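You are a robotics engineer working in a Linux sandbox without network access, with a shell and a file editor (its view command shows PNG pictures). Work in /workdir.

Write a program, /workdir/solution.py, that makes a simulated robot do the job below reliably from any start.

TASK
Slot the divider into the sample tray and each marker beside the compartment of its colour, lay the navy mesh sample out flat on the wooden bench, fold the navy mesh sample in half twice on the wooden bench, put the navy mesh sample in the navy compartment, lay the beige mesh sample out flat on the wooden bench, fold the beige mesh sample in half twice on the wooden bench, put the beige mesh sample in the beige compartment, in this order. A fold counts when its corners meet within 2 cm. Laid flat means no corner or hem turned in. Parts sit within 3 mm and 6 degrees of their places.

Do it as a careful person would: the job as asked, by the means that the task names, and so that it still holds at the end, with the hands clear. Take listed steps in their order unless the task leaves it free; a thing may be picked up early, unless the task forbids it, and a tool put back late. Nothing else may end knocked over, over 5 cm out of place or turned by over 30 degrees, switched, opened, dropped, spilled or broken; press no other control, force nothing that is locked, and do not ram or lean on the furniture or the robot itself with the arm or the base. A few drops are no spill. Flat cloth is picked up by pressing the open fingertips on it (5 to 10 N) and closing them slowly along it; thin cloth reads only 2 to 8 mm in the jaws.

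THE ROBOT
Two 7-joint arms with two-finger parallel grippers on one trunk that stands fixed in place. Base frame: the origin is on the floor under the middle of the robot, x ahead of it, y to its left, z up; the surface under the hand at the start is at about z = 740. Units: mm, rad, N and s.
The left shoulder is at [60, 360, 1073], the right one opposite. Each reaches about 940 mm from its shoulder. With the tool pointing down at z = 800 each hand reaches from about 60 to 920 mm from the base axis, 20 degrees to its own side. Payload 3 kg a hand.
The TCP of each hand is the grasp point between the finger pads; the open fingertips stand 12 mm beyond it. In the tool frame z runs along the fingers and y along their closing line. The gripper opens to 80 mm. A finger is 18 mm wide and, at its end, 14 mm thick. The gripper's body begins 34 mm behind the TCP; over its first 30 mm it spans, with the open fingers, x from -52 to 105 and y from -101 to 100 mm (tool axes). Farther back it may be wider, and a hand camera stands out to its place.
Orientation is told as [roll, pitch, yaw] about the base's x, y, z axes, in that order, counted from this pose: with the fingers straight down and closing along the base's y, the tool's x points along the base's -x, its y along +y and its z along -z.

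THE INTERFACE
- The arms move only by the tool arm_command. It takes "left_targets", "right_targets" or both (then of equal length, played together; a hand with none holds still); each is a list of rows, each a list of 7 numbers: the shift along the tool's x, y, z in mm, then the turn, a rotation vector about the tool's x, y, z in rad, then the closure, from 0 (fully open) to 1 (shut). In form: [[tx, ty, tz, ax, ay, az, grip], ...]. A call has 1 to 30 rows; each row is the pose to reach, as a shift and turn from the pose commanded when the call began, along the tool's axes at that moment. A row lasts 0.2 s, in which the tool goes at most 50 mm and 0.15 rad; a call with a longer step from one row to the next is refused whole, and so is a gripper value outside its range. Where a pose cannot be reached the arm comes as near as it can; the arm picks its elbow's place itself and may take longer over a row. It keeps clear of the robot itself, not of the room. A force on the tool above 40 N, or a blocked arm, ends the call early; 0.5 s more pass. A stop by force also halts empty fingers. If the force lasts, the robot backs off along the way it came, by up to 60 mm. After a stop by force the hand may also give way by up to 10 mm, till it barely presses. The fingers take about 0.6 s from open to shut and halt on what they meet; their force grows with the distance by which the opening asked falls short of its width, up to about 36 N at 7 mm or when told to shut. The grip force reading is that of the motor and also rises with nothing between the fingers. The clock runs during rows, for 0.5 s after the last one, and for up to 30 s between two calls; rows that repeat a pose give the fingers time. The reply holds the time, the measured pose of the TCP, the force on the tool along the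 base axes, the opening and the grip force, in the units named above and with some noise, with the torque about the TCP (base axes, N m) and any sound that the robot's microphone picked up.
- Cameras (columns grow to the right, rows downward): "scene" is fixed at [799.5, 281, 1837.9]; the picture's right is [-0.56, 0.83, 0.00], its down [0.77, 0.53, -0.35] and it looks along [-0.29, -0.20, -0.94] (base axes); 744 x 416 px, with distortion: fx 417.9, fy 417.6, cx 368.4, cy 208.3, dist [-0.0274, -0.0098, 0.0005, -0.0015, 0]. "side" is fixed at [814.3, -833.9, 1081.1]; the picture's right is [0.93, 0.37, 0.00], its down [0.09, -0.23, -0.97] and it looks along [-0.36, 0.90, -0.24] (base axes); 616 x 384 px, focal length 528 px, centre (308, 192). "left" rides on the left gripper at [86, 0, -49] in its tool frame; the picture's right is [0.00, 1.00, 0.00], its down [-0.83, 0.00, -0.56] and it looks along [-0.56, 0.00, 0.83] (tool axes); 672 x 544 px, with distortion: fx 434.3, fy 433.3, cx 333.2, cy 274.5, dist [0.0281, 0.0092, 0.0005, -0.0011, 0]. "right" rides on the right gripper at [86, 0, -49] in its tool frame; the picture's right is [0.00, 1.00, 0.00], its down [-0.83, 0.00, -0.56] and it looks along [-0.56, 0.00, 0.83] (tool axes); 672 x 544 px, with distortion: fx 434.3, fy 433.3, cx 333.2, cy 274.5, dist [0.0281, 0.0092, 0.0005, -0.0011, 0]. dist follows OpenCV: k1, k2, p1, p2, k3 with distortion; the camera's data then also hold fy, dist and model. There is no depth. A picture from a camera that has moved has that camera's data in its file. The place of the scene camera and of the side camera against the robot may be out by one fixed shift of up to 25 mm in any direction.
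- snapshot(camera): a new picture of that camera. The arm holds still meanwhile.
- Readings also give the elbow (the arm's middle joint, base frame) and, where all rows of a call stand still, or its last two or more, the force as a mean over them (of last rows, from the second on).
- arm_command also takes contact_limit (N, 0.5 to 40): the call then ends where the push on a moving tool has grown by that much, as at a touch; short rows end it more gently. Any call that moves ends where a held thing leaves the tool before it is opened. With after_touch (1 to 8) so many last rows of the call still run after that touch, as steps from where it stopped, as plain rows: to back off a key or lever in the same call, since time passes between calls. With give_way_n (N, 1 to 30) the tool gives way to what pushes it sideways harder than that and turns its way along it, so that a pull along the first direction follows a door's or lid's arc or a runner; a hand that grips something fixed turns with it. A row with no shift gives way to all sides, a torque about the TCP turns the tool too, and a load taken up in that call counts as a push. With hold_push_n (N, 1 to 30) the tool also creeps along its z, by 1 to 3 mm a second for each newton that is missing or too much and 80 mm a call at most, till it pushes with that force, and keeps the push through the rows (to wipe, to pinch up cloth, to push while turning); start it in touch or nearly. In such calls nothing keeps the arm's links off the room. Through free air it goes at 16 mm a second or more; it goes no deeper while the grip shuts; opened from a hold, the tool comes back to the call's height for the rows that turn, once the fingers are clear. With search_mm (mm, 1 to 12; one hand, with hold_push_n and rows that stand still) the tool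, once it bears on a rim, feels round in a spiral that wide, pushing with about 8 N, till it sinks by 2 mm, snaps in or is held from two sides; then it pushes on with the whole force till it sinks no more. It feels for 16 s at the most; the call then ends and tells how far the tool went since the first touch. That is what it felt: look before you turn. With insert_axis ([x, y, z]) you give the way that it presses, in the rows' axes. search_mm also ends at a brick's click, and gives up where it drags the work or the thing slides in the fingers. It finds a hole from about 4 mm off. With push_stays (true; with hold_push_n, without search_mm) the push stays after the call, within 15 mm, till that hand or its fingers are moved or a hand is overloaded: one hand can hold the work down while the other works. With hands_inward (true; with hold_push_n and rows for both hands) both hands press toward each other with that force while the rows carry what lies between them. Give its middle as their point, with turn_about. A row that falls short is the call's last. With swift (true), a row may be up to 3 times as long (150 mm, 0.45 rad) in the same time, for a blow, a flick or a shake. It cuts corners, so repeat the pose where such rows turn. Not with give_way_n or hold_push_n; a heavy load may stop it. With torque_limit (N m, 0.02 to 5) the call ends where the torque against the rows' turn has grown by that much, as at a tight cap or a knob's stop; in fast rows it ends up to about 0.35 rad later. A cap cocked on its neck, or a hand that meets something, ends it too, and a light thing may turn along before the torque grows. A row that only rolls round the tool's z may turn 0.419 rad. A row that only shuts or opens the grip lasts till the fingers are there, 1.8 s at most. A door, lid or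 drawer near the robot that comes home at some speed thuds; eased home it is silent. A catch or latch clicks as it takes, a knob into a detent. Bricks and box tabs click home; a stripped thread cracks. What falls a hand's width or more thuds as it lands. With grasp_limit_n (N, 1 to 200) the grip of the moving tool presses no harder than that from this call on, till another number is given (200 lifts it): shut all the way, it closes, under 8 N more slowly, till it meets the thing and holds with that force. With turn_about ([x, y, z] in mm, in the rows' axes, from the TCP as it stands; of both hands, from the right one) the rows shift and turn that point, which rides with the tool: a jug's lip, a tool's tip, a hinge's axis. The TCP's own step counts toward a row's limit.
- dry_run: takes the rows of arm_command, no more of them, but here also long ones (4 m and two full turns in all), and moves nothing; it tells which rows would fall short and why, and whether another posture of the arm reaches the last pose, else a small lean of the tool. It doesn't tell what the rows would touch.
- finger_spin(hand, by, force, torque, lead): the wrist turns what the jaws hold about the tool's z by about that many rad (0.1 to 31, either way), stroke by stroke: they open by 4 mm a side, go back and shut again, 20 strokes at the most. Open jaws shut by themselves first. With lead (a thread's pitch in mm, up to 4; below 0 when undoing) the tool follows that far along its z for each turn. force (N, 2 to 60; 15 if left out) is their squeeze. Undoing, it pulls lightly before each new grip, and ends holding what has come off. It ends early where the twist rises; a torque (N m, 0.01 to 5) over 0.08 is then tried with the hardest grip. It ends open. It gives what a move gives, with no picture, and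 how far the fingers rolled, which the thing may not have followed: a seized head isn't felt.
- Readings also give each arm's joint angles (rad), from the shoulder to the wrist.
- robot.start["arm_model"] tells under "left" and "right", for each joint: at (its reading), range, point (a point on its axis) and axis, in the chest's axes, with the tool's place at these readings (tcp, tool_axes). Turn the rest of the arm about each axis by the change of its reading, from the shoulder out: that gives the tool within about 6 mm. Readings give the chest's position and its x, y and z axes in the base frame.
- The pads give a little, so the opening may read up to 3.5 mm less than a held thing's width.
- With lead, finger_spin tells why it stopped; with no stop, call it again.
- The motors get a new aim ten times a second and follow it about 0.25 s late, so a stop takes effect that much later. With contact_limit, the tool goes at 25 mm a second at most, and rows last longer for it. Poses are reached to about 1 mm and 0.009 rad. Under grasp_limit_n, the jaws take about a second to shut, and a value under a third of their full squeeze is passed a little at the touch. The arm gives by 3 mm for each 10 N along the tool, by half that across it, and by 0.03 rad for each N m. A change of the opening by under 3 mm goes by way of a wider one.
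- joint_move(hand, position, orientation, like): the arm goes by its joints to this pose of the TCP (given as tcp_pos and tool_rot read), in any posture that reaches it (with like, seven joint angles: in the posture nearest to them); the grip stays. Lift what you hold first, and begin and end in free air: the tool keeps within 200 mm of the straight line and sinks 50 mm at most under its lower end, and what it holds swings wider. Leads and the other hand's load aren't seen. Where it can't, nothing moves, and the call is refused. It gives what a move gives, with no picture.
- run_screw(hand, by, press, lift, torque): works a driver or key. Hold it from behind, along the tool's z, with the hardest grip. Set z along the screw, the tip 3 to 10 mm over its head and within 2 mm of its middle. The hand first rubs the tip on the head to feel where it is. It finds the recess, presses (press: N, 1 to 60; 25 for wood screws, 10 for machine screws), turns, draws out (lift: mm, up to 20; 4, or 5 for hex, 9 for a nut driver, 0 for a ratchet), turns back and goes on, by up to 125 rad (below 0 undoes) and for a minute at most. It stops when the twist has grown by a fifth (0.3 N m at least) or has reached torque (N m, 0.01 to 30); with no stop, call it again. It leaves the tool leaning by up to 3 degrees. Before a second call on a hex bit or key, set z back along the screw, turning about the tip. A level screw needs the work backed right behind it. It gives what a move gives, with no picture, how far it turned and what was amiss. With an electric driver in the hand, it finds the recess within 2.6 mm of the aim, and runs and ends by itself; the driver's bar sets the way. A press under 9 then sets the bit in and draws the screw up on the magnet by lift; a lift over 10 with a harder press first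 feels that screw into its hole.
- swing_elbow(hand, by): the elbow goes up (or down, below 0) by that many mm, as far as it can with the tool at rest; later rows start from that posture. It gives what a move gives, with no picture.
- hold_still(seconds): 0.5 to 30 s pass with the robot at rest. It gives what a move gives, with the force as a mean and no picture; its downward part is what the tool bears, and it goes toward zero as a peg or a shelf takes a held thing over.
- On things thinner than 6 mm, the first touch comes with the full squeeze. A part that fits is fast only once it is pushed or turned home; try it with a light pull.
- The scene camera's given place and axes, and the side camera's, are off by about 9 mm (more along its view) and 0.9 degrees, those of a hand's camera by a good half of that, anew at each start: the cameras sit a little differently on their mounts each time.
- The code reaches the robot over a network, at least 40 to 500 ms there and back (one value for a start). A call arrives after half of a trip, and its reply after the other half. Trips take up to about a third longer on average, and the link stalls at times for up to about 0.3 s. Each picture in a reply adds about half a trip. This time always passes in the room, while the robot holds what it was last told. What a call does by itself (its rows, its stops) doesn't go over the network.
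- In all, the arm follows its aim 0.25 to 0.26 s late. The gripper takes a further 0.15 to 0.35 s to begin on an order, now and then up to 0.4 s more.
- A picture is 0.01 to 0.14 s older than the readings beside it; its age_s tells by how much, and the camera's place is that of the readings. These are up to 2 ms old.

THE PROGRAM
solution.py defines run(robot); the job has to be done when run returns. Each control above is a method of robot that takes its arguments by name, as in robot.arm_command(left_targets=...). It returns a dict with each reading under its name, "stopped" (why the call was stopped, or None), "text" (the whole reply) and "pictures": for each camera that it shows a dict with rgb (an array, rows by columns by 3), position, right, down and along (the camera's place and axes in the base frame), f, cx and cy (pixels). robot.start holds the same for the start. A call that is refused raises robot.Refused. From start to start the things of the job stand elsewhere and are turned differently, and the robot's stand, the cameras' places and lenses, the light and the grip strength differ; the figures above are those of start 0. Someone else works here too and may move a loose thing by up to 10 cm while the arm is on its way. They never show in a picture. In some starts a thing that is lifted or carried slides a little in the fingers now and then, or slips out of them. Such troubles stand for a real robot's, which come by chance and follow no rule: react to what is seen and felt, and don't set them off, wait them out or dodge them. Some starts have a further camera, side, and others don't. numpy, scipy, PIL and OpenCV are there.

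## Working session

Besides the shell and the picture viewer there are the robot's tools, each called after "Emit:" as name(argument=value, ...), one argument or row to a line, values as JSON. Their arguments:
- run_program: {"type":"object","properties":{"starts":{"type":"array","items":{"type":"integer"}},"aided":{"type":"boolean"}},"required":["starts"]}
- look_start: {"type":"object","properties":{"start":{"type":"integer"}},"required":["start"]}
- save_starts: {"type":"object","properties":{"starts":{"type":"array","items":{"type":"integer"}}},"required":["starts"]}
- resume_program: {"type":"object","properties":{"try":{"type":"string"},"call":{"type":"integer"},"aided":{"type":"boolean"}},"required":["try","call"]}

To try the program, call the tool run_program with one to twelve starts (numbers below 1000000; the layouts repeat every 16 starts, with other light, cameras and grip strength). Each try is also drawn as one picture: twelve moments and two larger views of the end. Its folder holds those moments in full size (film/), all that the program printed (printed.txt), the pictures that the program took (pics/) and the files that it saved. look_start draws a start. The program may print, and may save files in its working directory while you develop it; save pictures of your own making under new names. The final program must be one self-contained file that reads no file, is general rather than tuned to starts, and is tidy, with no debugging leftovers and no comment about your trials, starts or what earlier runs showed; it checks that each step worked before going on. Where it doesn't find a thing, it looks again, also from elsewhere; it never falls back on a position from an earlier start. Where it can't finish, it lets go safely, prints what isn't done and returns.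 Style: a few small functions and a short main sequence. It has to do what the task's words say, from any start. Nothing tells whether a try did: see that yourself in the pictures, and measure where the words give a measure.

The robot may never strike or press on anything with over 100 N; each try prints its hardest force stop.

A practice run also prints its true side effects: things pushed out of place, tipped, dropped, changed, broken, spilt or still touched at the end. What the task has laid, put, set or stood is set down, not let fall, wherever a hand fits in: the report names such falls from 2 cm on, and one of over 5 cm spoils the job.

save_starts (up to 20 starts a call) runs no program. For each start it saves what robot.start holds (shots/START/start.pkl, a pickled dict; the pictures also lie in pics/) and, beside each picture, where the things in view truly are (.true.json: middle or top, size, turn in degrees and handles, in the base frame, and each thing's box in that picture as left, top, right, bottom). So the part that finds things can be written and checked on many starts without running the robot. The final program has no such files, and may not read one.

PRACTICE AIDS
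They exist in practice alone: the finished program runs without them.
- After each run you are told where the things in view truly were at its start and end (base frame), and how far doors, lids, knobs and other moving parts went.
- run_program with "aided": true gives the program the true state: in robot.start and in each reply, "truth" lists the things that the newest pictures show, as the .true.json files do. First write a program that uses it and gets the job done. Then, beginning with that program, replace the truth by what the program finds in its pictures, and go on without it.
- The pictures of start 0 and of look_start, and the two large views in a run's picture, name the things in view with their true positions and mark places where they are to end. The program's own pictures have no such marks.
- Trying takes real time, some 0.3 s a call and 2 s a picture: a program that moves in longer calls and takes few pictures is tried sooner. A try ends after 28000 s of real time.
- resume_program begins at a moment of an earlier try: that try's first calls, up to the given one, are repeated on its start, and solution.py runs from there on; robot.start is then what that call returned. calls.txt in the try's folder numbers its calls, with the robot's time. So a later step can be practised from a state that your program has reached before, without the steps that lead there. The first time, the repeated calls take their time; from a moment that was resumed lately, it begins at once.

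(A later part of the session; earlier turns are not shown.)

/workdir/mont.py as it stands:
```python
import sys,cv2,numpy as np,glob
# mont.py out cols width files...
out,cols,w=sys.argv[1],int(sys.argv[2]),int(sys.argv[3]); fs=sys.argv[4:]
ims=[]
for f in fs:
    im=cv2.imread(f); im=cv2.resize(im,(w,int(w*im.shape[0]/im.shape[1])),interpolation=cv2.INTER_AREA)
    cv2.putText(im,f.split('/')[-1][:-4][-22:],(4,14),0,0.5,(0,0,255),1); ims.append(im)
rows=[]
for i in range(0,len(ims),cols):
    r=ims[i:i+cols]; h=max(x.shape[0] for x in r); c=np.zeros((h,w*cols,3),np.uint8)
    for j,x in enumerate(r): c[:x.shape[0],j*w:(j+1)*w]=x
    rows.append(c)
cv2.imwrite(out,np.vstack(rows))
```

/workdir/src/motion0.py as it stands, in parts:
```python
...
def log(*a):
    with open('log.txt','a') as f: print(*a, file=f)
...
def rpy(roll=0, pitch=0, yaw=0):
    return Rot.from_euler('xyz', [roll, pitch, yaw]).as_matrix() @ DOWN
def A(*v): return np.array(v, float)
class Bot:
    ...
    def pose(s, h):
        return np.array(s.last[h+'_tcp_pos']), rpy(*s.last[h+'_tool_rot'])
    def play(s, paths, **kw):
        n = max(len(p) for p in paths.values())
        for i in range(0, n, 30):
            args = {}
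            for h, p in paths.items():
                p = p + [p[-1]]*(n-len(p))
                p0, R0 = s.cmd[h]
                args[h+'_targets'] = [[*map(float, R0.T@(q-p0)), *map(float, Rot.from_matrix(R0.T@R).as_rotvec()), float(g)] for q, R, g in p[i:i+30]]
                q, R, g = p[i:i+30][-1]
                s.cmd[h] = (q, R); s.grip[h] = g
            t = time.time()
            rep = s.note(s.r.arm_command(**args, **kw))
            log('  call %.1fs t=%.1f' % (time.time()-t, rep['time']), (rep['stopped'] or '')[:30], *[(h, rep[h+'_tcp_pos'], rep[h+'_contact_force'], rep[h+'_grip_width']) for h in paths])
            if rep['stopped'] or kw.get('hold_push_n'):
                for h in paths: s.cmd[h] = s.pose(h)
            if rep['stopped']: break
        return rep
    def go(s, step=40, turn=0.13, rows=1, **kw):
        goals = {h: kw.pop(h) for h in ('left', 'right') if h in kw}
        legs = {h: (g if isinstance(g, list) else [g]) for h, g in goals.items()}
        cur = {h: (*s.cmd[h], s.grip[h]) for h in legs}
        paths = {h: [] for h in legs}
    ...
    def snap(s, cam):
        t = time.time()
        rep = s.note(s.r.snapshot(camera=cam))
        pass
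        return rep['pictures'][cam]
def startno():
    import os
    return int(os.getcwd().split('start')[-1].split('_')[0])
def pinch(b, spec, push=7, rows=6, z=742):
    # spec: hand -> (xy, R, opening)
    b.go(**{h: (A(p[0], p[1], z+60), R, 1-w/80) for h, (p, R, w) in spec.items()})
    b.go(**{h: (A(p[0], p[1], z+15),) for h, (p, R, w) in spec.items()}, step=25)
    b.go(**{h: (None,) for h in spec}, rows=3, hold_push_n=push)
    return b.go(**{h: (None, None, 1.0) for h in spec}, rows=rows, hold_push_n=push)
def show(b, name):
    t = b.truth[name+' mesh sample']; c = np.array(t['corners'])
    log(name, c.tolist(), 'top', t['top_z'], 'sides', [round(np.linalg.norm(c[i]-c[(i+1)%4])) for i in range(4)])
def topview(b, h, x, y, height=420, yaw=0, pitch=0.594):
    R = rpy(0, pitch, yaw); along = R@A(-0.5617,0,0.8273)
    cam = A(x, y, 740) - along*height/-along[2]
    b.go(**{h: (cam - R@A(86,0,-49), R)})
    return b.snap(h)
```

View /workdir/v/a.png

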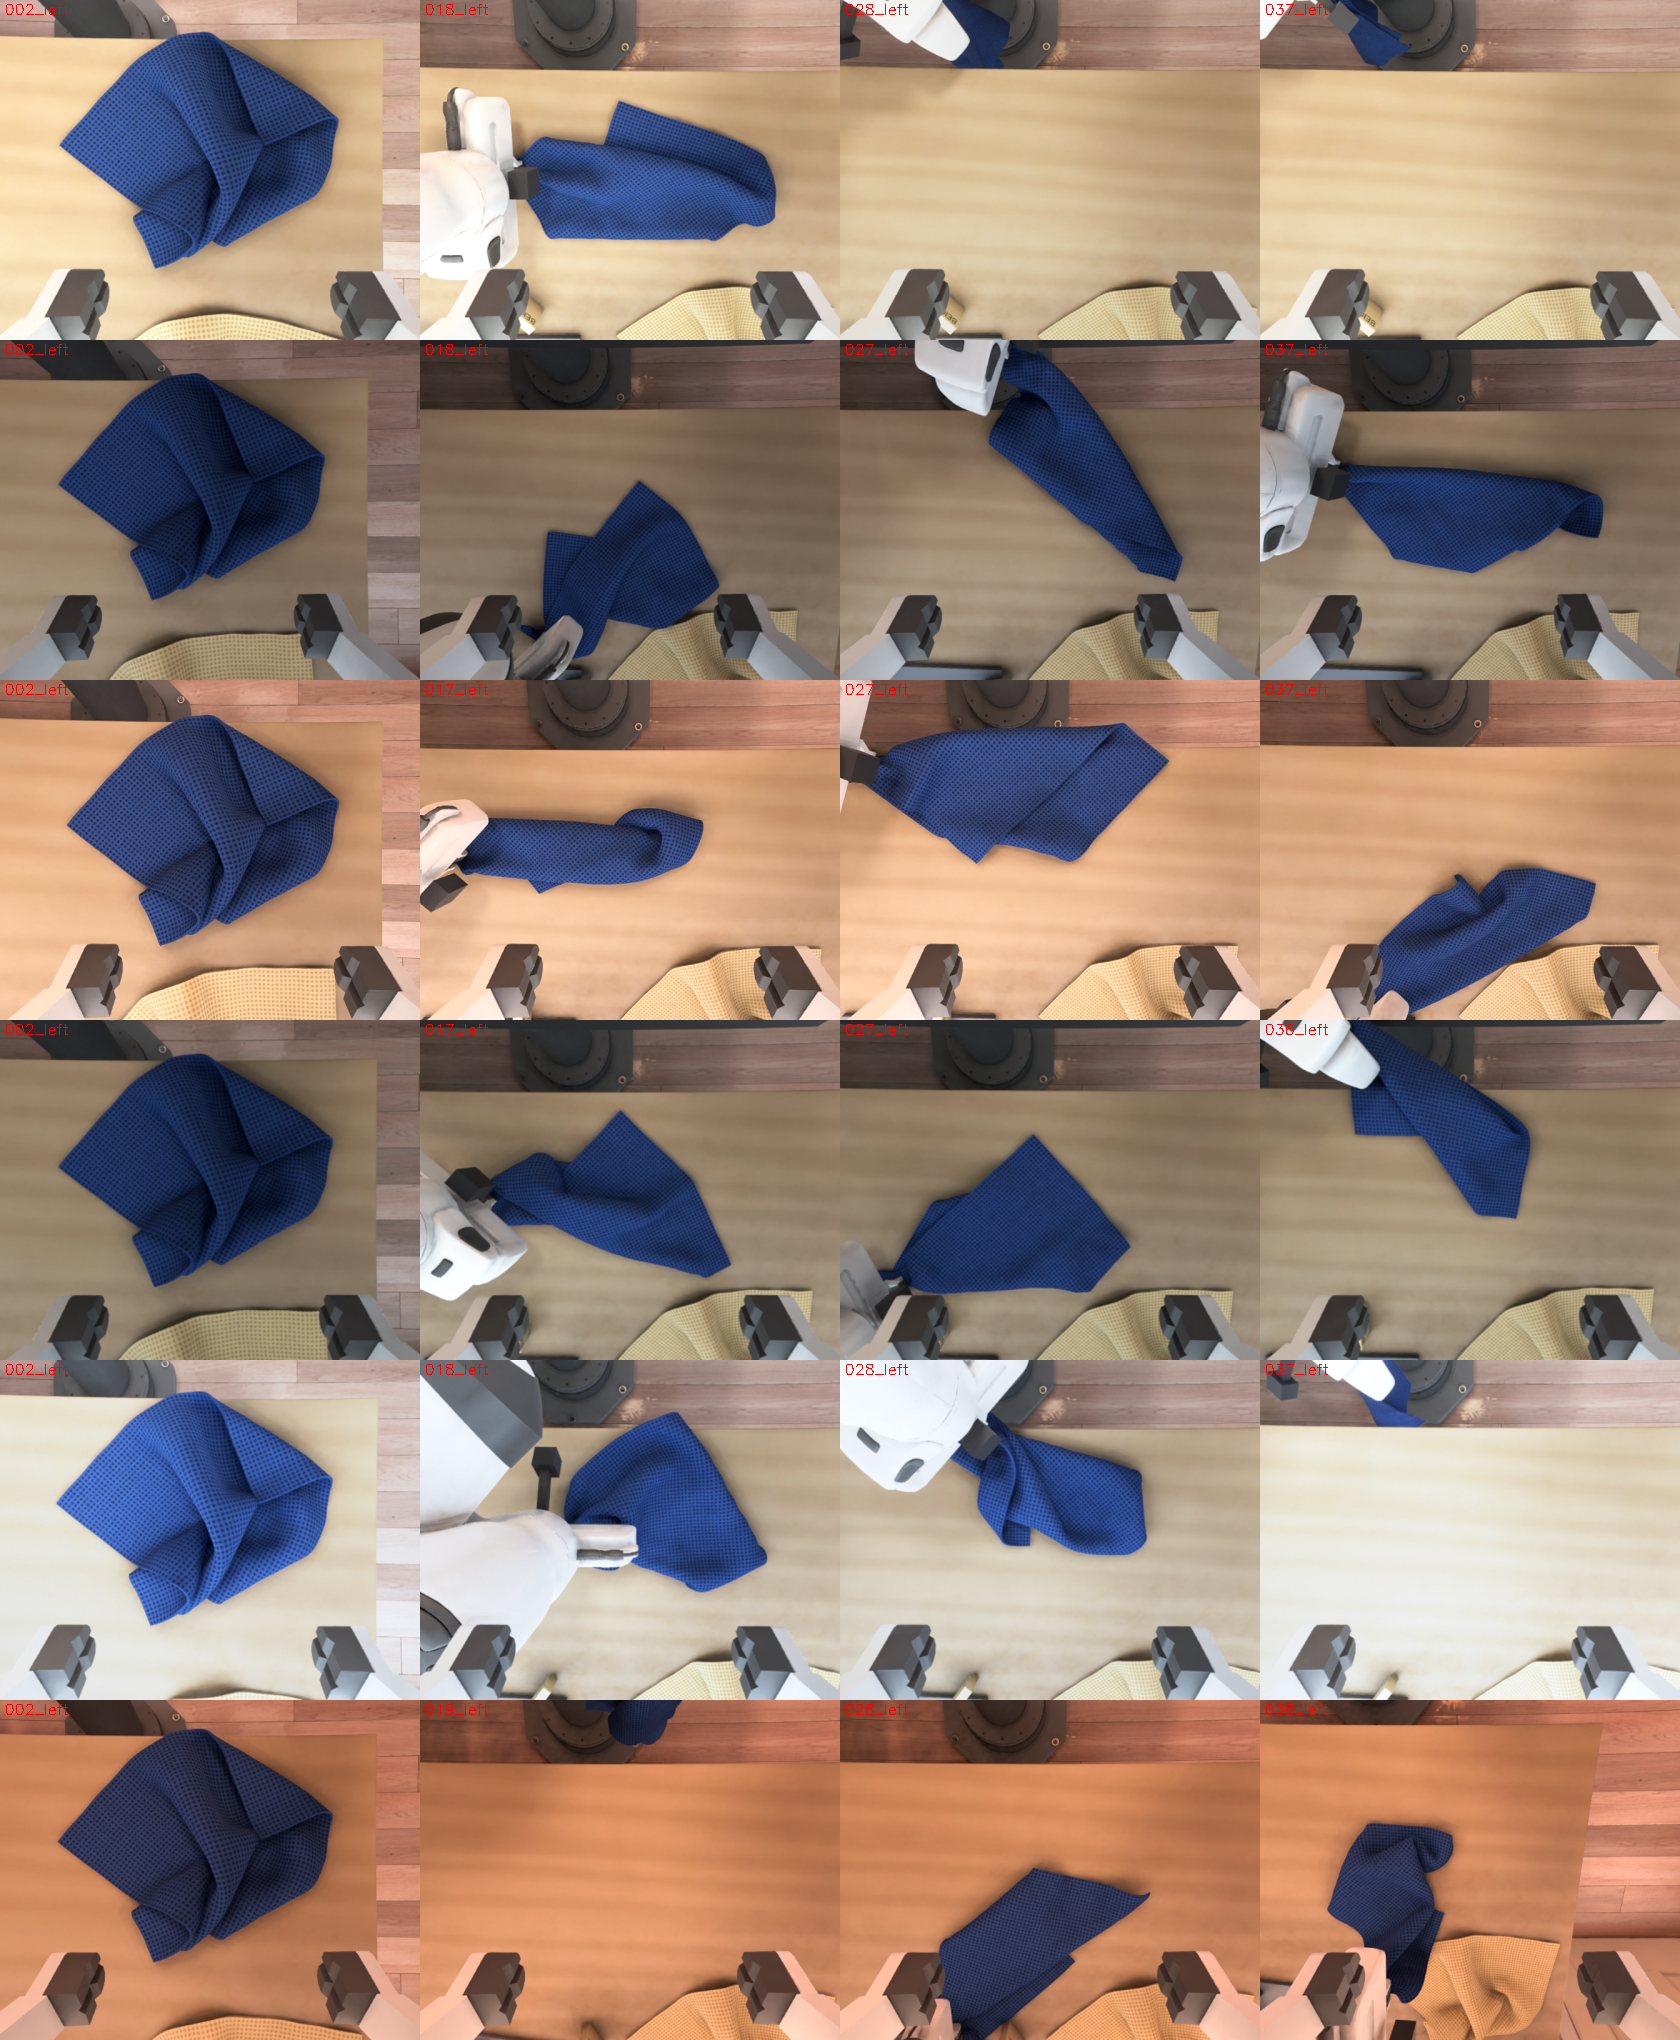

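```bash
cd /workdir; sed -n 8,24p runs/006_start5/log.txt | cut -c1-110; sed -n 8,16p runs/006_start4/log.txt | cut -c1-110
```

```text
  call 10.7s t=15.4  ('right', [392.3, 222.7, 755.4], [-0.5, 0.0, 5.4], 4.6)
  call 11.2s t=18.5  ('right', [407.4, 284.4, 1187.3], [0.8, -0.1, -1.1], 4.5)
  call 3.0s t=19.5  ('right', [407.1, 285.2, 1186.0], [0.6, -0.4, -0.5], 4.5)
  call 6.9s t=21.5  ('right', [406.7, 284.9, 1185.5], [-0.3, -0.8, 0.3], 4.5)
  call 16.4s t=25.4 stopped in row 16 (right hand) ('right', [633.1, 60.4, 758.7], [1.7, -0.9, 1.8], 4.5)
  call 9.8s t=29.0  ('left', [391.7, 206.6, 1061.8], [0.8, 0.8, 0.2], 80.3)
  call 10.0s t=32.9  ('left', [450.0, 599.8, 1148.5], [-0.5, 1.2, 1.3], 80.3)
  call 11.8s t=36.2  ('right', [439.0, 265.7, 1203.3], [0.0, 0.2, -0.1], 4.5)
  call 4.0s t=37.4  ('right', [439.0, 266.8, 1202.1], [-0.4, 0.3, -0.3], 4.5)
  call 4.1s t=38.9  ('right', [439.2, 266.3, 1202.4], [0.0, -0.5, -0.6], 4.5)
  call 12.4s t=42.5  ('right', [181.1, 154.6, 756.2], [-0.2, -0.2, -0.1], 4.5)
  call 12.8s t=46.1  ('left', [391.7, 207.0, 1061.5], [-0.8, -0.3, -0.2], 80.3)
  call 10.2s t=49.2  ('left', [449.0, 600.3, 1150.4], [0.3, 0.1, 0.2], 80.3)
  call 12.3s t=52.7  ('right', [444.5, 267.0, 1195.4], [0.1, -0.4, -0.9], 4.5)
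  call 2.3s t=53.6  ('right', [445.8, 267.9, 1194.8], [0.1, 0.3, -0.8], 4.5)
  call 2.3s t=54.5  ('right', [445.9, 267.8, 1194.9], [0.0, -0.5, 0.2], 4.5)
  call 15.2s t=58.6 stopped in row 16 (right hand) ('right', [344.1, 10.1, 758.0], [0.5, 0.4, 4.6], 4.5)
  call 12.3s t=17.6  ('right', [440.4, 222.3, 755.3], [0.1, -0.3, 5.1], 4.7)
  call 10.9s t=20.6  ('right', [452.8, 278.1, 1148.2], [-0.1, -0.4, 0.2], 4.8)
  call 3.8s t=21.6  ('right', [452.5, 278.6, 1147.9], [-0.4, 0.2, 0.0], 4.8)
  call 2.4s t=22.4  ('right', [452.5, 278.6, 1148.0], [0.0, 0.0, -0.7], 4.8)
  call 12.1s t=26.0 stopped in row 14 (right hand) ('right', [457.0, 35.8, 756.8], [0.1, 0.0, 0.3], 4.8)
  call 12.2s t=29.0  ('left', [441.2, 206.0, 1061.7], [-0.4, -0.3, 1.2], 79.9)
  call 10.4s t=32.9  ('left', [449.3, 600.4, 1148.5], [-0.2, 0.4, 0.2], 79.9)
  call 12.1s t=36.4  ('right', [457.5, 257.0, 1199.4], [-0.1, 0.2, -0.9], 4.8)
  call 2.2s t=37.4  ('right', [457.2, 257.4, 1198.9], [0.2, 0.5, -1.3], 4.8)
```

```bash
cd /workdir
python3 -c "
import cv2,numpy as np
im=cv2.imread('runs/006_start12/pics/002_left.png')[40:440,80:560]
cv2.imwrite('v/a.png',cv2.resize(im,None,fx=2.4,fy=2.4,interpolation=cv2.INTER_CUBIC))"
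```

```text
(no output)
```

View /workdir/v/a.png

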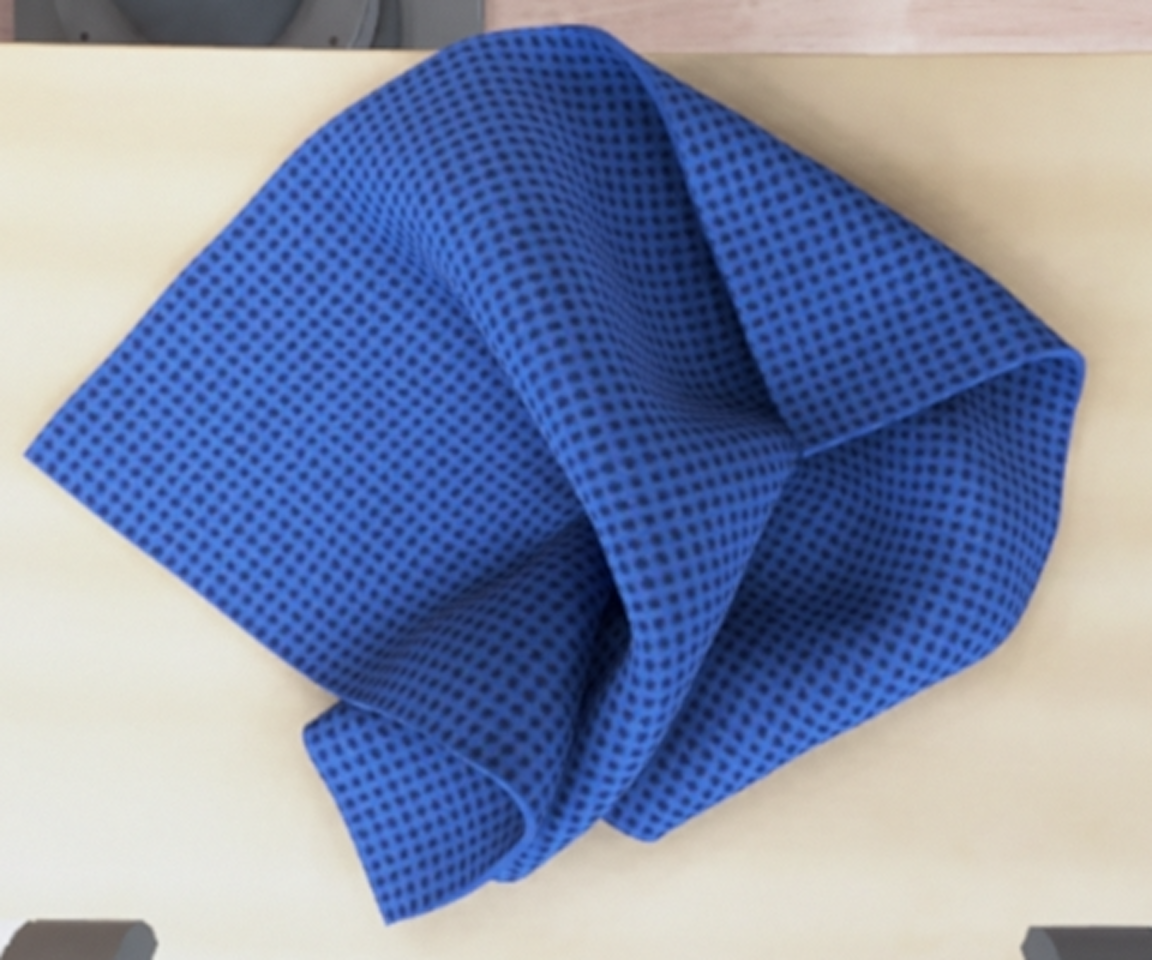

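```bash
cd /workdir; python3 - <<'EOF'
s=open('/workdir/src/motion0.py').read()
old=s[s.index("            if rep['stopped'] or kw.get('hold_push_n'):"):s.index("            if rep['stopped']: break")]
new='''            for h in paths:
                (p, R), (q, Q) = s.pose(h), s.cmd[h]
                far = np.linalg.norm(p-q) > 3.5
                if far and not kw.get('hold_push_n'): log('    SHORT', h, np.round(q-p), rep['text'].split('chest axes')[1].split('\\n',1)[-1][:200])
                s.cmd[h] = (p if far or rep['stopped'] or kw.get('hold_push_n') else q, R if Rot.from_matrix(R.T@Q).magnitude() > 0.02 else Q)
'''
s=s.replace(old,new)
s+='''
def yaw_of(d):
    return np.arctan2(-d[1], -d[0])
def look_cloth(b, cx, cy, h='left'):
    o = 'right' if h == 'left' else 'left'
    park(b, o)
    p = topview(b, h, cx, cy, 430, pitch=0.5)
    return p
def park(b, *hs):
    b.go(**{h: (A(430, 560 if h == 'left' else -560, 1080), rpy()) for h in hs}, step=48, turn=0.145)
'''
open('/workdir/src/motion0.py','w').write(s)
EOF
cat > exp/lay.py <<'EOF'
def lay_navy(b, variant=0):
    T = b.truth
    a = A(*T['navy mesh sample']['corners'][1]); c = A(*T['navy mesh sample']['corners'][2])
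    edge = T['wooden bench']['top'][0]-405; wall = T['sample tray']['centre'][1]+155
    da, dc = A(-0.087,0.996,0), A(-0.917,0.397,0)
    pc = c+dc*40
    r = pinch(b, {'left': (pc, rpy(0,0,yaw_of(dc)), 46)}, push=6, rows=14, z=745); b.snap('left')
    b.go(left=(A(pc[0]-10,pc[1]+110,850), rpy(0,0,0.5)), step=25); b.snap('left'); show(b,'navy')
    a = A(*T['navy mesh sample']['corners'][1]) if False else a
    pa = a+da*47
    b.go(right=(A(pa[0],pa[1]-30,900), rpy(0,0,yaw_of(da))), turn=0.145); b.snap('right')
    r = pinch(b, {'right': (pa, rpy(0,0,yaw_of(da)), 50)}, push=6, rows=14)
    ym = wall+205; D = 280
    def both(x, z, D=D, y=ym, t=0):
        return dict(right=(A(x,y-D/2,z), rpy(0,0,-np.pi/4)), left=(A(x,y+D/2,z), rpy(0,0,np.pi/4)))
    b.go(**both(edge+170, 1130, 250, ym+120), step=35)
    for D in (270, 285, 300):
        b.go(**both(edge+130, 1130, D), step=35, rows=2); b.go(left=(None,), right=(None,), rows=3)
        log('D', D, b.last.get('left_mean force'), b.last.get('right_mean force'))
    b.snap('side'); b.snap('scene')
    D = 290
    if variant == 0: way = [(edge-50,1130),(edge-50,960),(edge+60,830),(edge+200,790),(edge+345,768)]
    if variant == 1: way = [(edge-30,1130),(edge-30,1040),(edge+80,960),(edge+220,850),(edge+345,768)]
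    L = [both(x,z,D) for x,z in way]
    b.go(left=[l['left'] for l in L], right=[l['right'] for l in L], step=30)
    b.snap('side'); b.snap('left')
    b.go(left=(None,None,0.4), right=(None,None,0.4), rows=3)
    b.go(**{h:(b.cmd[h][0]+A(0,0,150),) for h in ('left','right')})
    look_cloth(b, edge+210, ym); show(b,'navy')
EOF
cat > exp/e5.py <<'EOF'
def run(robot):
    b = Bot(robot); n = startno(); t0=time.time()
    lay_navy(b, {12:0, 15:1, 9:0}[n])
    log(time.time()-t0)
EOF
cat src/motion0.py exp/lay.py exp/e5.py > solution.py
```

```text
(no output)
```

Emit:
run_program(
  starts=[12,15,9],
  aided=true,
)

```text
start 12: the program ran to its end; ended at 57 s after 30 calls; force stops 0; side effects: none; picture: runs/007_start12/film.png
truly, at the start (base frame, mm): tray divider middle [865.0, -23.0, 767.0], turned -94.0 degrees; navy marker middle [814.0, -89.0, 770.0], turned 162.0 degrees; beige marker middle [769.0, 72.0, 765.0], turned 142.0 degrees; navy mesh sample middle [506.0, 357.0, 756.0]; wooden bench top [773.0, -210.0, 740.0], turned -90.0 degrees; navy compartment top [553.0, -319.0, 746.0], turned -90.0 degrees; beige mesh sample middle [851.0, 387.0, 756.0]; beige compartment top [753.0, -319.0, 746.0], turned -90.0 degrees; sample tray middle [653.0, -350.0, 755.0], turned -90.0 degrees; divider rest middle [835.0, -21.0, 749.0], turned -94.0 degrees
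truly, at the end (base frame, mm): tray divider middle [865.0, -23.0, 767.0], turned -94.0 degrees; navy marker middle [814.0, -89.0, 770.0], turned 162.0 degrees; beige marker middle [769.0, 72.0, 765.0], turned 142.0 degrees; navy mesh sample middle [513.0, -107.0, 746.0]; wooden bench top [773.0, -210.0, 740.0], turned -90.0 degrees; navy compartment top [553.0, -319.0, 746.0], turned -90.0 degrees; beige mesh sample middle [851.0, 387.0, 756.0]; beige compartment top [753.0, -319.0, 746.0], turned -90.0 degrees; divider rest middle [835.0, -21.0, 749.0], turned -94.0 degrees; sample tray middle [653.0, -350.0, 755.0], turned -90.0 degrees

start 15: the program ran to its end; ended at 62 s after 30 calls; force stops 0; side effects: sample navy is still touched; picture: runs/007_start15/film.png
truly, at the start (base frame, mm): tray divider middle [821.0, -83.0, 767.0], turned -101.0 degrees; navy marker middle [765.0, -91.0, 770.0], turned 102.0 degrees; beige marker middle [747.0, 95.0, 761.0], turned -148.0 degrees; navy mesh sample middle [456.0, 307.0, 756.0]; wooden bench top [723.0, -260.0, 740.0], turned -90.0 degrees; navy compartment top [503.0, -369.0, 746.0], turned -90.0 degrees; beige mesh sample middle [791.0, 328.0, 756.0]; beige compartment top [703.0, -369.0, 746.0], turned -90.0 degrees; sample tray middle [603.0, -400.0, 755.0], turned -90.0 degrees; divider rest middle [792.0, -77.0, 749.0], turned -101.0 degrees
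truly, at the end (base frame, mm): tray divider middle [821.0, -83.0, 767.0], turned -101.0 degrees; navy marker middle [765.0, -91.0, 770.0], turned 102.0 degrees; beige marker middle [747.0, 95.0, 761.0], turned -148.0 degrees; navy mesh sample middle [429.0, -520.0, 879.0]; wooden bench top [723.0, -260.0, 740.0], turned -90.0 degrees; navy compartment top [503.0, -369.0, 746.0], turned -90.0 degrees; beige mesh sample middle [791.0, 328.0, 756.0]; beige compartment top [703.0, -369.0, 746.0], turned -90.0 degrees; sample tray middle [603.0, -400.0, 755.0], turned -90.0 degrees; divider rest middle [792.0, -77.0, 749.0], turned -101.0 degrees

start 9: the program ran to its end; ended at 54 s after 30 calls; force stops 0; side effects: none; picture: runs/007_start9/film.png
truly, at the start (base frame, mm): tray divider middle [820.0, -66.0, 767.0], turned -92.0 degrees; navy marker middle [777.0, -88.0, 770.0], turned -153.0 degrees; beige marker middle [731.0, -18.0, 768.0], turned -178.0 degrees; navy mesh sample middle [456.0, 307.0, 756.0]; wooden bench top [723.0, -260.0, 740.0], turned -90.0 degrees; navy compartment top [503.0, -369.0, 746.0], turned -90.0 degrees; beige mesh sample middle [757.0, 314.0, 756.0]; beige compartment top [703.0, -369.0, 746.0], turned -90.0 degrees; sample tray middle [603.0, -400.0, 755.0], turned -90.0 degrees; divider rest middle [790.0, -65.0, 749.0], turned -92.0 degrees
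truly, at the end (base frame, mm): tray divider middle [820.0, -66.0, 767.0], turned -92.0 degrees; navy marker middle [777.0, -88.0, 770.0], turned -153.0 degrees; beige marker middle [731.0, -18.0, 768.0], turned -178.0 degrees; navy mesh sample middle [465.0, -152.0, 746.0]; wooden bench top [723.0, -260.0, 740.0], turned -90.0 degrees; navy compartment top [503.0, -369.0, 746.0], turned -90.0 degrees; beige mesh sample middle [757.0, 314.0, 756.0]; beige compartment top [703.0, -369.0, 746.0], turned -90.0 degrees; sample tray middle [603.0, -400.0, 755.0], turned -90.0 degrees; divider rest middle [790.0, -65.0, 749.0], turned -92.0 degrees
```

```bash
cd /workdir; grep -hE "stopped|SHORT|^D|navy" runs/007*/log.txt | cut -c1-250; python3 mont.py v/a.png 4 420 $(for r in $(ls -dv runs/007*); do ls $r/pics/*.png | grep -v 000_; done)
```

```text
navy [[364.0, 345.0, 752.0], [490.0, 174.0, 742.0], [632.0, 295.0, 747.0], [477.0, 498.0, 749.0]] top 800.0 sides [213, 187, 255, 190]
    SHORT left [1. 1. 4.] : [[1.0, 0.0, -0.0001], [0.0, 1.0, -0.0002], [0.0001, 0.0002, 1.0]]
    SHORT right [0. 0. 5.] : [[1.0, 0.0, -0.0001], [0.0, 1.0, -0.0002], [0.0001, 0.0002, 1.0]]
D 270 [-0.19, 0.12, 0.15] [-0.35, -0.05, -0.46]
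D 285 [-0.2, -0.23, 0.07] [0.17, 0.09, -0.29]
D 300 [-0.13, -0.05, 0.07] [-0.17, 0.36, -0.38]
navy [[359.0, -124.0, 744.0], [763.0, -141.0, 758.0], [763.0, -141.0, 758.0], [360.0, 33.0, 748.0]] top 774.0 sides [405, 0, 439, 157]
navy [[313.0, 294.0, 752.0], [442.0, 125.0, 742.0], [584.0, 249.0, 748.0], [425.0, 449.0, 749.0]] top 800.0 sides [213, 189, 256, 191]
    SHORT right [ 2. -0.  3.] : [[1.0, -0.0001, 0.0], [0.0001, 1.0, 0.0002], [0.0, -0.0002, 1.0]]
    SHORT left [ 0. -2.  3.] : [[1.0, -0.0001, 0.0], [0.0001, 1.0, -0.0006], [0.0, 0.0006, 1.0]]
D 270 [-0.11, -0.23, 0.3] [-0.21, -0.21, -0.44]
D 285 [-0.08, 0.13, 0.07] [-0.19, -0.03, -0.21]
D 300 [-0.1, -0.11, -0.11] [-0.31, 0.16, 0.07]
navy [[432.0, -614.0, 832.0], [469.0, -621.0, 841.0], [473.0, -358.0, 748.0], [431.0, -372.0, 750.0]] top 1098.0 sides [39, 279, 44, 256]
    SHORT left [ 2.  2. -2.] : [[1.0, 0.0, 0.0003], [0.0, 1.0, 0.0001], [-0.0003, -0.0001, 1.0]]
    SHORT left [ 1. -1.  5.] : [[1.0, 0.0, -0.0002], [0.0, 1.0, 0.0], [0.0002, 0.0, 1.0]]
navy [[313.0, 294.0, 752.0], [441.0, 124.0, 742.0], [586.0, 250.0, 747.0], [424.0, 449.0, 749.0]] top 801.0 sides [213, 192, 257, 191]
    SHORT left [ 0.  1. -4.] : [[1.0, 0.0, 0.0001], [0.0, 1.0, -0.0003], [-0.0001, 0.0003, 1.0]]
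    SHORT right [4. 0. 5.] : [[1.0, 0.0, 0.0001], [0.0, 1.0, -0.0003], [-0.0001, 0.0003, 1.0]]
D 270 [0.04, -0.13, 0.14] [-0.22, -0.23, -0.27]
D 285 [-0.06, 0.06, 0.06] [-0.04, 0.04, -0.29]
D 300 [-0.25, 0.09, 0.23] [-0.01, -0.05, -0.29]
    SHORT right [-1.  4. -1.] : [[1.0, 0.0, 0.0002], [0.0, 1.0, 0.0], [-0.0002, 0.0, 1.0]]
    SHORT left [-1. -2.  5.] : [[1.0, 0.0, -0.0004], [0.0, 1.0, 0.0], [0.0004, 0.0, 1.0]]
    SHORT right [ 2. -4. -3.] : [[1.0, 0.0, -0.0004], [0.0, 1.0, 0.0], [0.0004, 0.0, 1.0]]
    SHORT right [-6.  2.  2.] : [[1.0, -0.0003, 0.0001], [0.0003, 1.0, 0.0001], [-0.0001, -0.0001, 1.0]]
    SHORT left [ 1.  3. -2.] : [[1.0, 0.0, -0.0004], [0.0, 1.0, 0.0001], [0.0004, -0.0001, 1.0]]
navy [[292.0, -105.0, 742.0], [716.0, -190.0, 754.0], [716.0, -190.0, 754.0], [321.0, -1.0, 747.0]] top 792.0 sides [433, 0, 438, 108]
```

View /workdir/v/a.png

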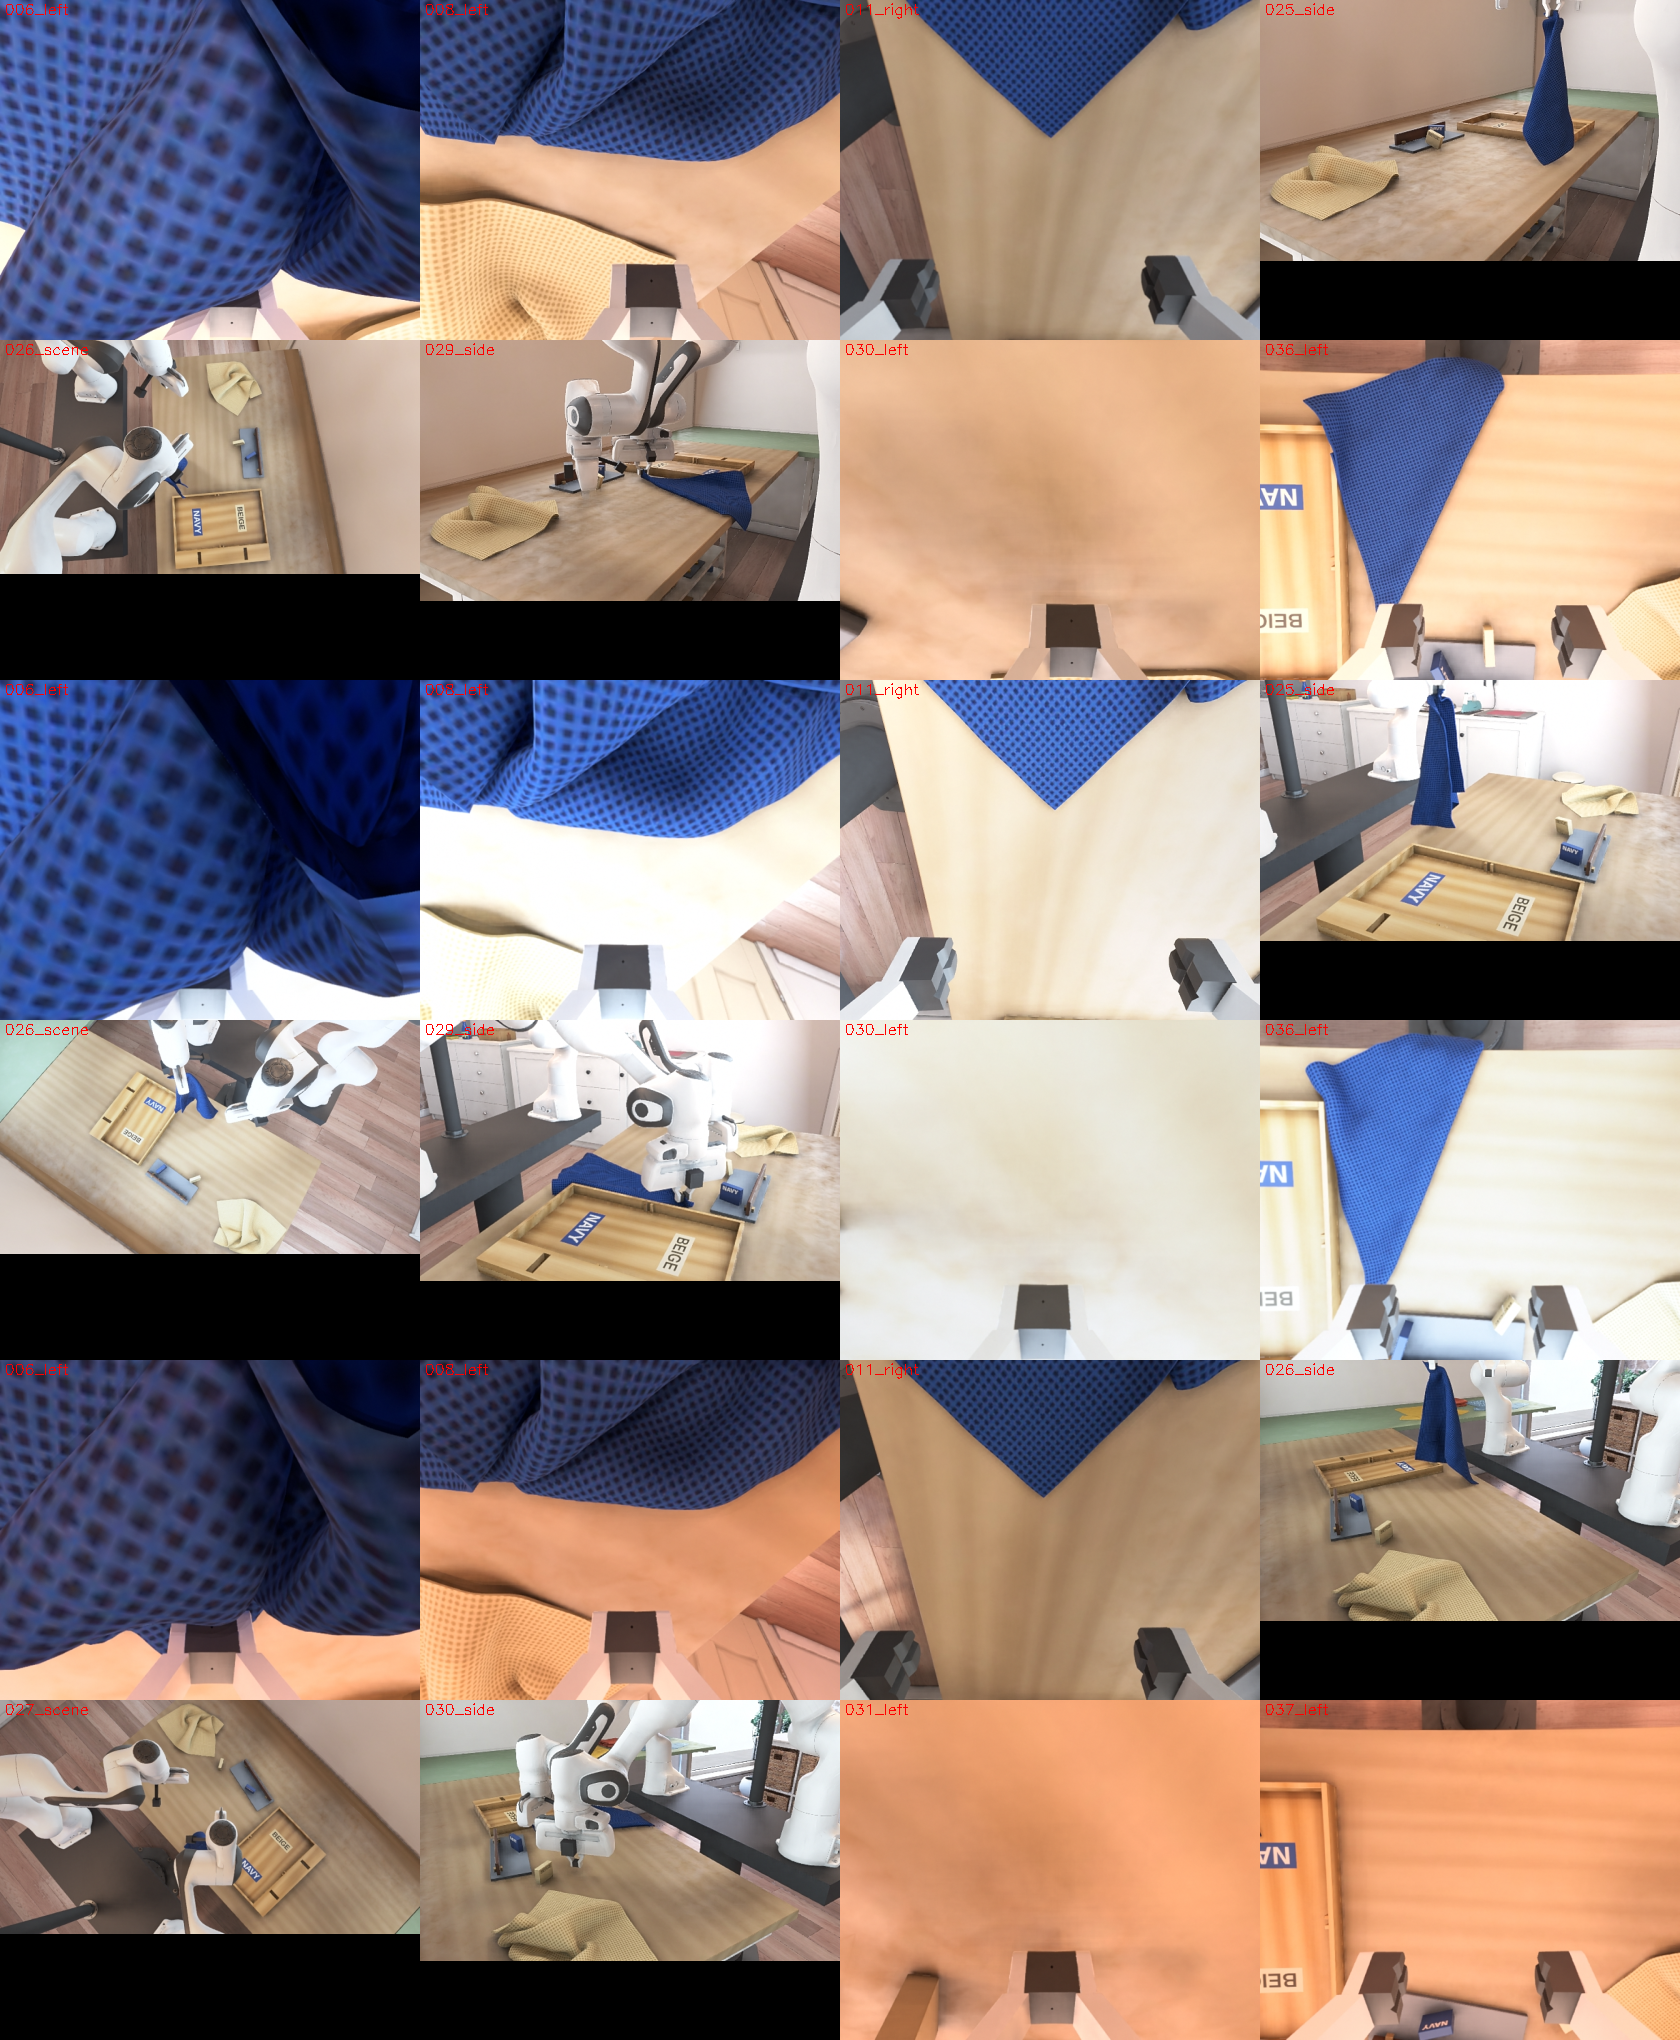

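```bash
cd /workdir
for s in 9 12 15; do head -5 runs/007_start$s/log.txt | cut -c1-100; done; grep -A8 "D 300" runs/007_start15/log.txt | cut -c1-200
```

```text
  call 2.8s t=2.0  ('left', [545.0, 257.2, 807.3], [0.5, -0.1, 0.5], 46.0)
    SHORT left [ 2.  2. -2.] : [[1.0, 0.0, 0.0003], [0.0, 1.0, 0.0001], [-0.0003, -0.0001, 1.0]]
  call 3.9s t=3.1  ('left', [549.5, 259.2, 761.1], [-0.7, 0.2, 3.5], 46.1)
  call 4.8s t=4.5  ('left', [549.7, 259.4, 760.7], [-2.1, -0.1, 5.3], 45.9)
  call 23.1s t=10.9  ('left', [550.2, 259.8, 760.8], [0.7, 1.6, 5.7], 0.1)
  call 3.0s t=2.0  ('left', [596.9, 308.3, 806.5], [-0.5, -0.6, 0.1], 45.8)
  call 4.1s t=3.2  ('left', [598.0, 308.9, 761.6], [-0.5, 0.7, 2.3], 46.1)
  call 4.9s t=4.5  ('left', [597.8, 309.0, 760.5], [-0.2, 0.8, 6.2], 46.1)
  call 24.6s t=11.2  ('left', [598.1, 308.8, 760.7], [1.2, -0.9, 5.3], 0.1)
  call 8.1s t=13.7  ('left', [586.3, 418.7, 848.2], [0.0, 0.4, -0.2], 0.1)
  call 2.9s t=1.9  ('left', [546.5, 258.9, 804.1], [0.1, 1.3, 0.6], 46.0)
  call 4.8s t=3.2  ('left', [546.4, 257.5, 762.3], [0.1, 0.7, 3.6], 46.0)
  call 5.1s t=4.7  ('left', [546.9, 257.8, 761.7], [-1.2, -0.4, 5.7], 45.7)
  call 22.7s t=11.0  ('left', [547.1, 257.5, 761.9], [1.0, 0.9, 6.6], 0.1)
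  call 8.7s t=13.8  ('left', [535.8, 369.4, 847.4], [-0.2, 0.1, 0.0], 0.1)
D 300 [-0.1, -0.11, -0.11] [-0.31, 0.16, 0.07]
  call 29.3s t=49.6  ('left', [662.8, 103.4, 769.4], [-0.3, 0.2, 0.2], 0.1) ('right', [663.7, -185.8, 768.5], [-1.0, -0.6, 1.7], 5.4)
  call 10.0s t=52.8  ('left', [662.7, 103.4, 769.4], [-0.9, 0.5, -0.3], 48.1) ('right', [663.7, -185.5, 768.6], [0.8, 1.1, -0.1], 48.3)
  call 8.4s t=54.5  ('left', [662.3, 104.0, 917.9], [0.4, 0.0, -0.5], 48.1) ('right', [662.6, -184.5, 917.6], [0.4, -0.1, -0.7], 48.3)
  call 16.9s t=58.2  ('right', [431.6, -561.2, 1081.2], [0.5, 0.6, 0.6], 48.3)
  call 10.7s t=60.9  ('left', [537.7, -41.6, 1085.9], [-0.6, -0.3, -0.5], 48.1)
navy [[432.0, -614.0, 832.0], [469.0, -621.0, 841.0], [473.0, -358.0, 748.0], [431.0, -372.0, 750.0]] top 1098.0 sides [39, 279, 44, 256]
233.36191725730896
```

```bash
cd /workdir; python3 - <<'EOF'
s=open('/workdir/src/motion0.py').read()
s=s.replace("far = np.linalg.norm(p-q) > 3.5","far = np.linalg.norm(p-q) > 7").replace("rep['text'].split('chest axes')[1].split('\\n',1)[-1][:200]","rep['text'].split(']]')[-1][:200]")
open('/workdir/src/motion0.py','w').write(s)
EOF
cat > exp/lay.py <<'EOF'
def stretch(b, x, y, z, D0, D1, Rr, Rl):
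    b.go(right=(A(x,y-D0/2,z),Rr), left=(A(x,y+D0/2,z),Rl), step=35, turn=0.14)
    b.go(right=(A(x,y-D1/2,z),), left=(A(x,y+D1/2,z),), step=5, contact_limit=2.5)
    D = b.cmd['left'][0][1]-b.cmd['right'][0][1]
    log('D', D)
    return D
def release(b, *hs, up=120):
    b.go(**{h:(None,None,0.3) for h in hs}, rows=3)
    b.go(**{h:(b.cmd[h][0]+A(0,0,up),) for h in hs}, step=30)
def drag(b, way, y, D):
    b.go(right=[(A(x,y-D/2,z),) for x,z in way], left=[(A(x,y+D/2,z),) for x,z in way], step=32)
def lay_navy(b, variant=0):
    T = b.truth
    a = A(*T['navy mesh sample']['corners'][1]); c = A(*T['navy mesh sample']['corners'][3])
    edge = T['wooden bench']['top'][0]-405; wall = T['sample tray']['centre'][1]+155
    da = A(-0.087,0.996,0)
    pa = a+da*47; pc = c+A(0,-38,0)
    Rc = rpy(0,0,0) if variant == 0 else rpy(0,0,-np.pi/2)
    b.go(right=(A(pa[0],pa[1]-30,900), rpy(0,0,yaw_of(-da))), left=(A(pc[0],pc[1]+30,900),Rc), turn=0.145)
    pinch(b, {'right': (pa, rpy(0,0,yaw_of(-da)), 50), 'left': (pc, Rc, 70)}, push=6, rows=15, z=745)
    ym = wall+215
    b.go(**{h:(b.cmd[h][0]+A(0,0,150),) for h in ('left','right')})
    D = stretch(b, edge+120, ym, 1130, 250, 450, rpy(0,0,np.radians(110)), Rc)
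    b.snap('side')
    drag(b, [(edge-10,1130),(edge-10,1060),(edge+80,980),(edge+220,850),(edge+345,768)], ym, D-10)
    release(b,'left','right')
    look_cloth(b, edge+210, ym); show(b,'navy')
def lay_beige(b, variant=0):
    T = b.truth
    edge = T['wooden bench']['top'][0]-405; wall = T['sample tray']['centre'][1]+155
    a = A(*T['navy mesh sample']['corners'][1]); da = A(-0.087,0.996,0); pa = a+da*47
    b.go(right=(A(pa[0],pa[1]-30,900), rpy(0,0,yaw_of(-da))), turn=0.145)
    pinch(b, {'right': (pa, rpy(0,0,yaw_of(-da)), 50)}, push=6, rows=15)
    b.go(right=[(A(480,0,1050),),(A(500,wall-420,1000),),(A(500,wall-600,800),)], step=48); release(b,'right')
    def corner(i):
        t = T['beige mesh sample']; c = A(*t['corners'][i]); d = A(*t['centre'])-c; d[2]=0; d/=np.linalg.norm(d)
        return c, d
    c, d = corner(1)
    pinch(b, {'left': (c+d*47, rpy(0,0,yaw_of(d)), 50)}, push=6, rows=15)
    p = b.cmd['left'][0]
    b.go(left=[(p+A(0,0,15),),(p+A(-150,10,15),),(A(edge+130,wall+150,770),)], step=30)
    release(b,'left')
    look_cloth(b, edge+210, wall+300); show(b,'beige')
EOF
cat > exp/e5.py <<'EOF'
def run(robot):
    b = Bot(robot); n = startno(); t0=time.time()
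    if n in (9,5): lay_navy(b, n==5)
    else: lay_beige(b)
    log(time.time()-t0)
EOF
cat src/motion0.py exp/lay.py exp/e5.py > solution.py; python3 -c "
import cv2
im=cv2.imread('runs/007_start15/film.png'); print(im.shape); h=im.shape[0]; im=im[int(h*0.6):]; cv2.imwrite('v/b.png',cv2.resize(im,None,fx=1200/im.shape[1],fy=1200/im.shape[1]))"
```

```text
(1000, 1280, 3)
```

View /workdir/v/b.png

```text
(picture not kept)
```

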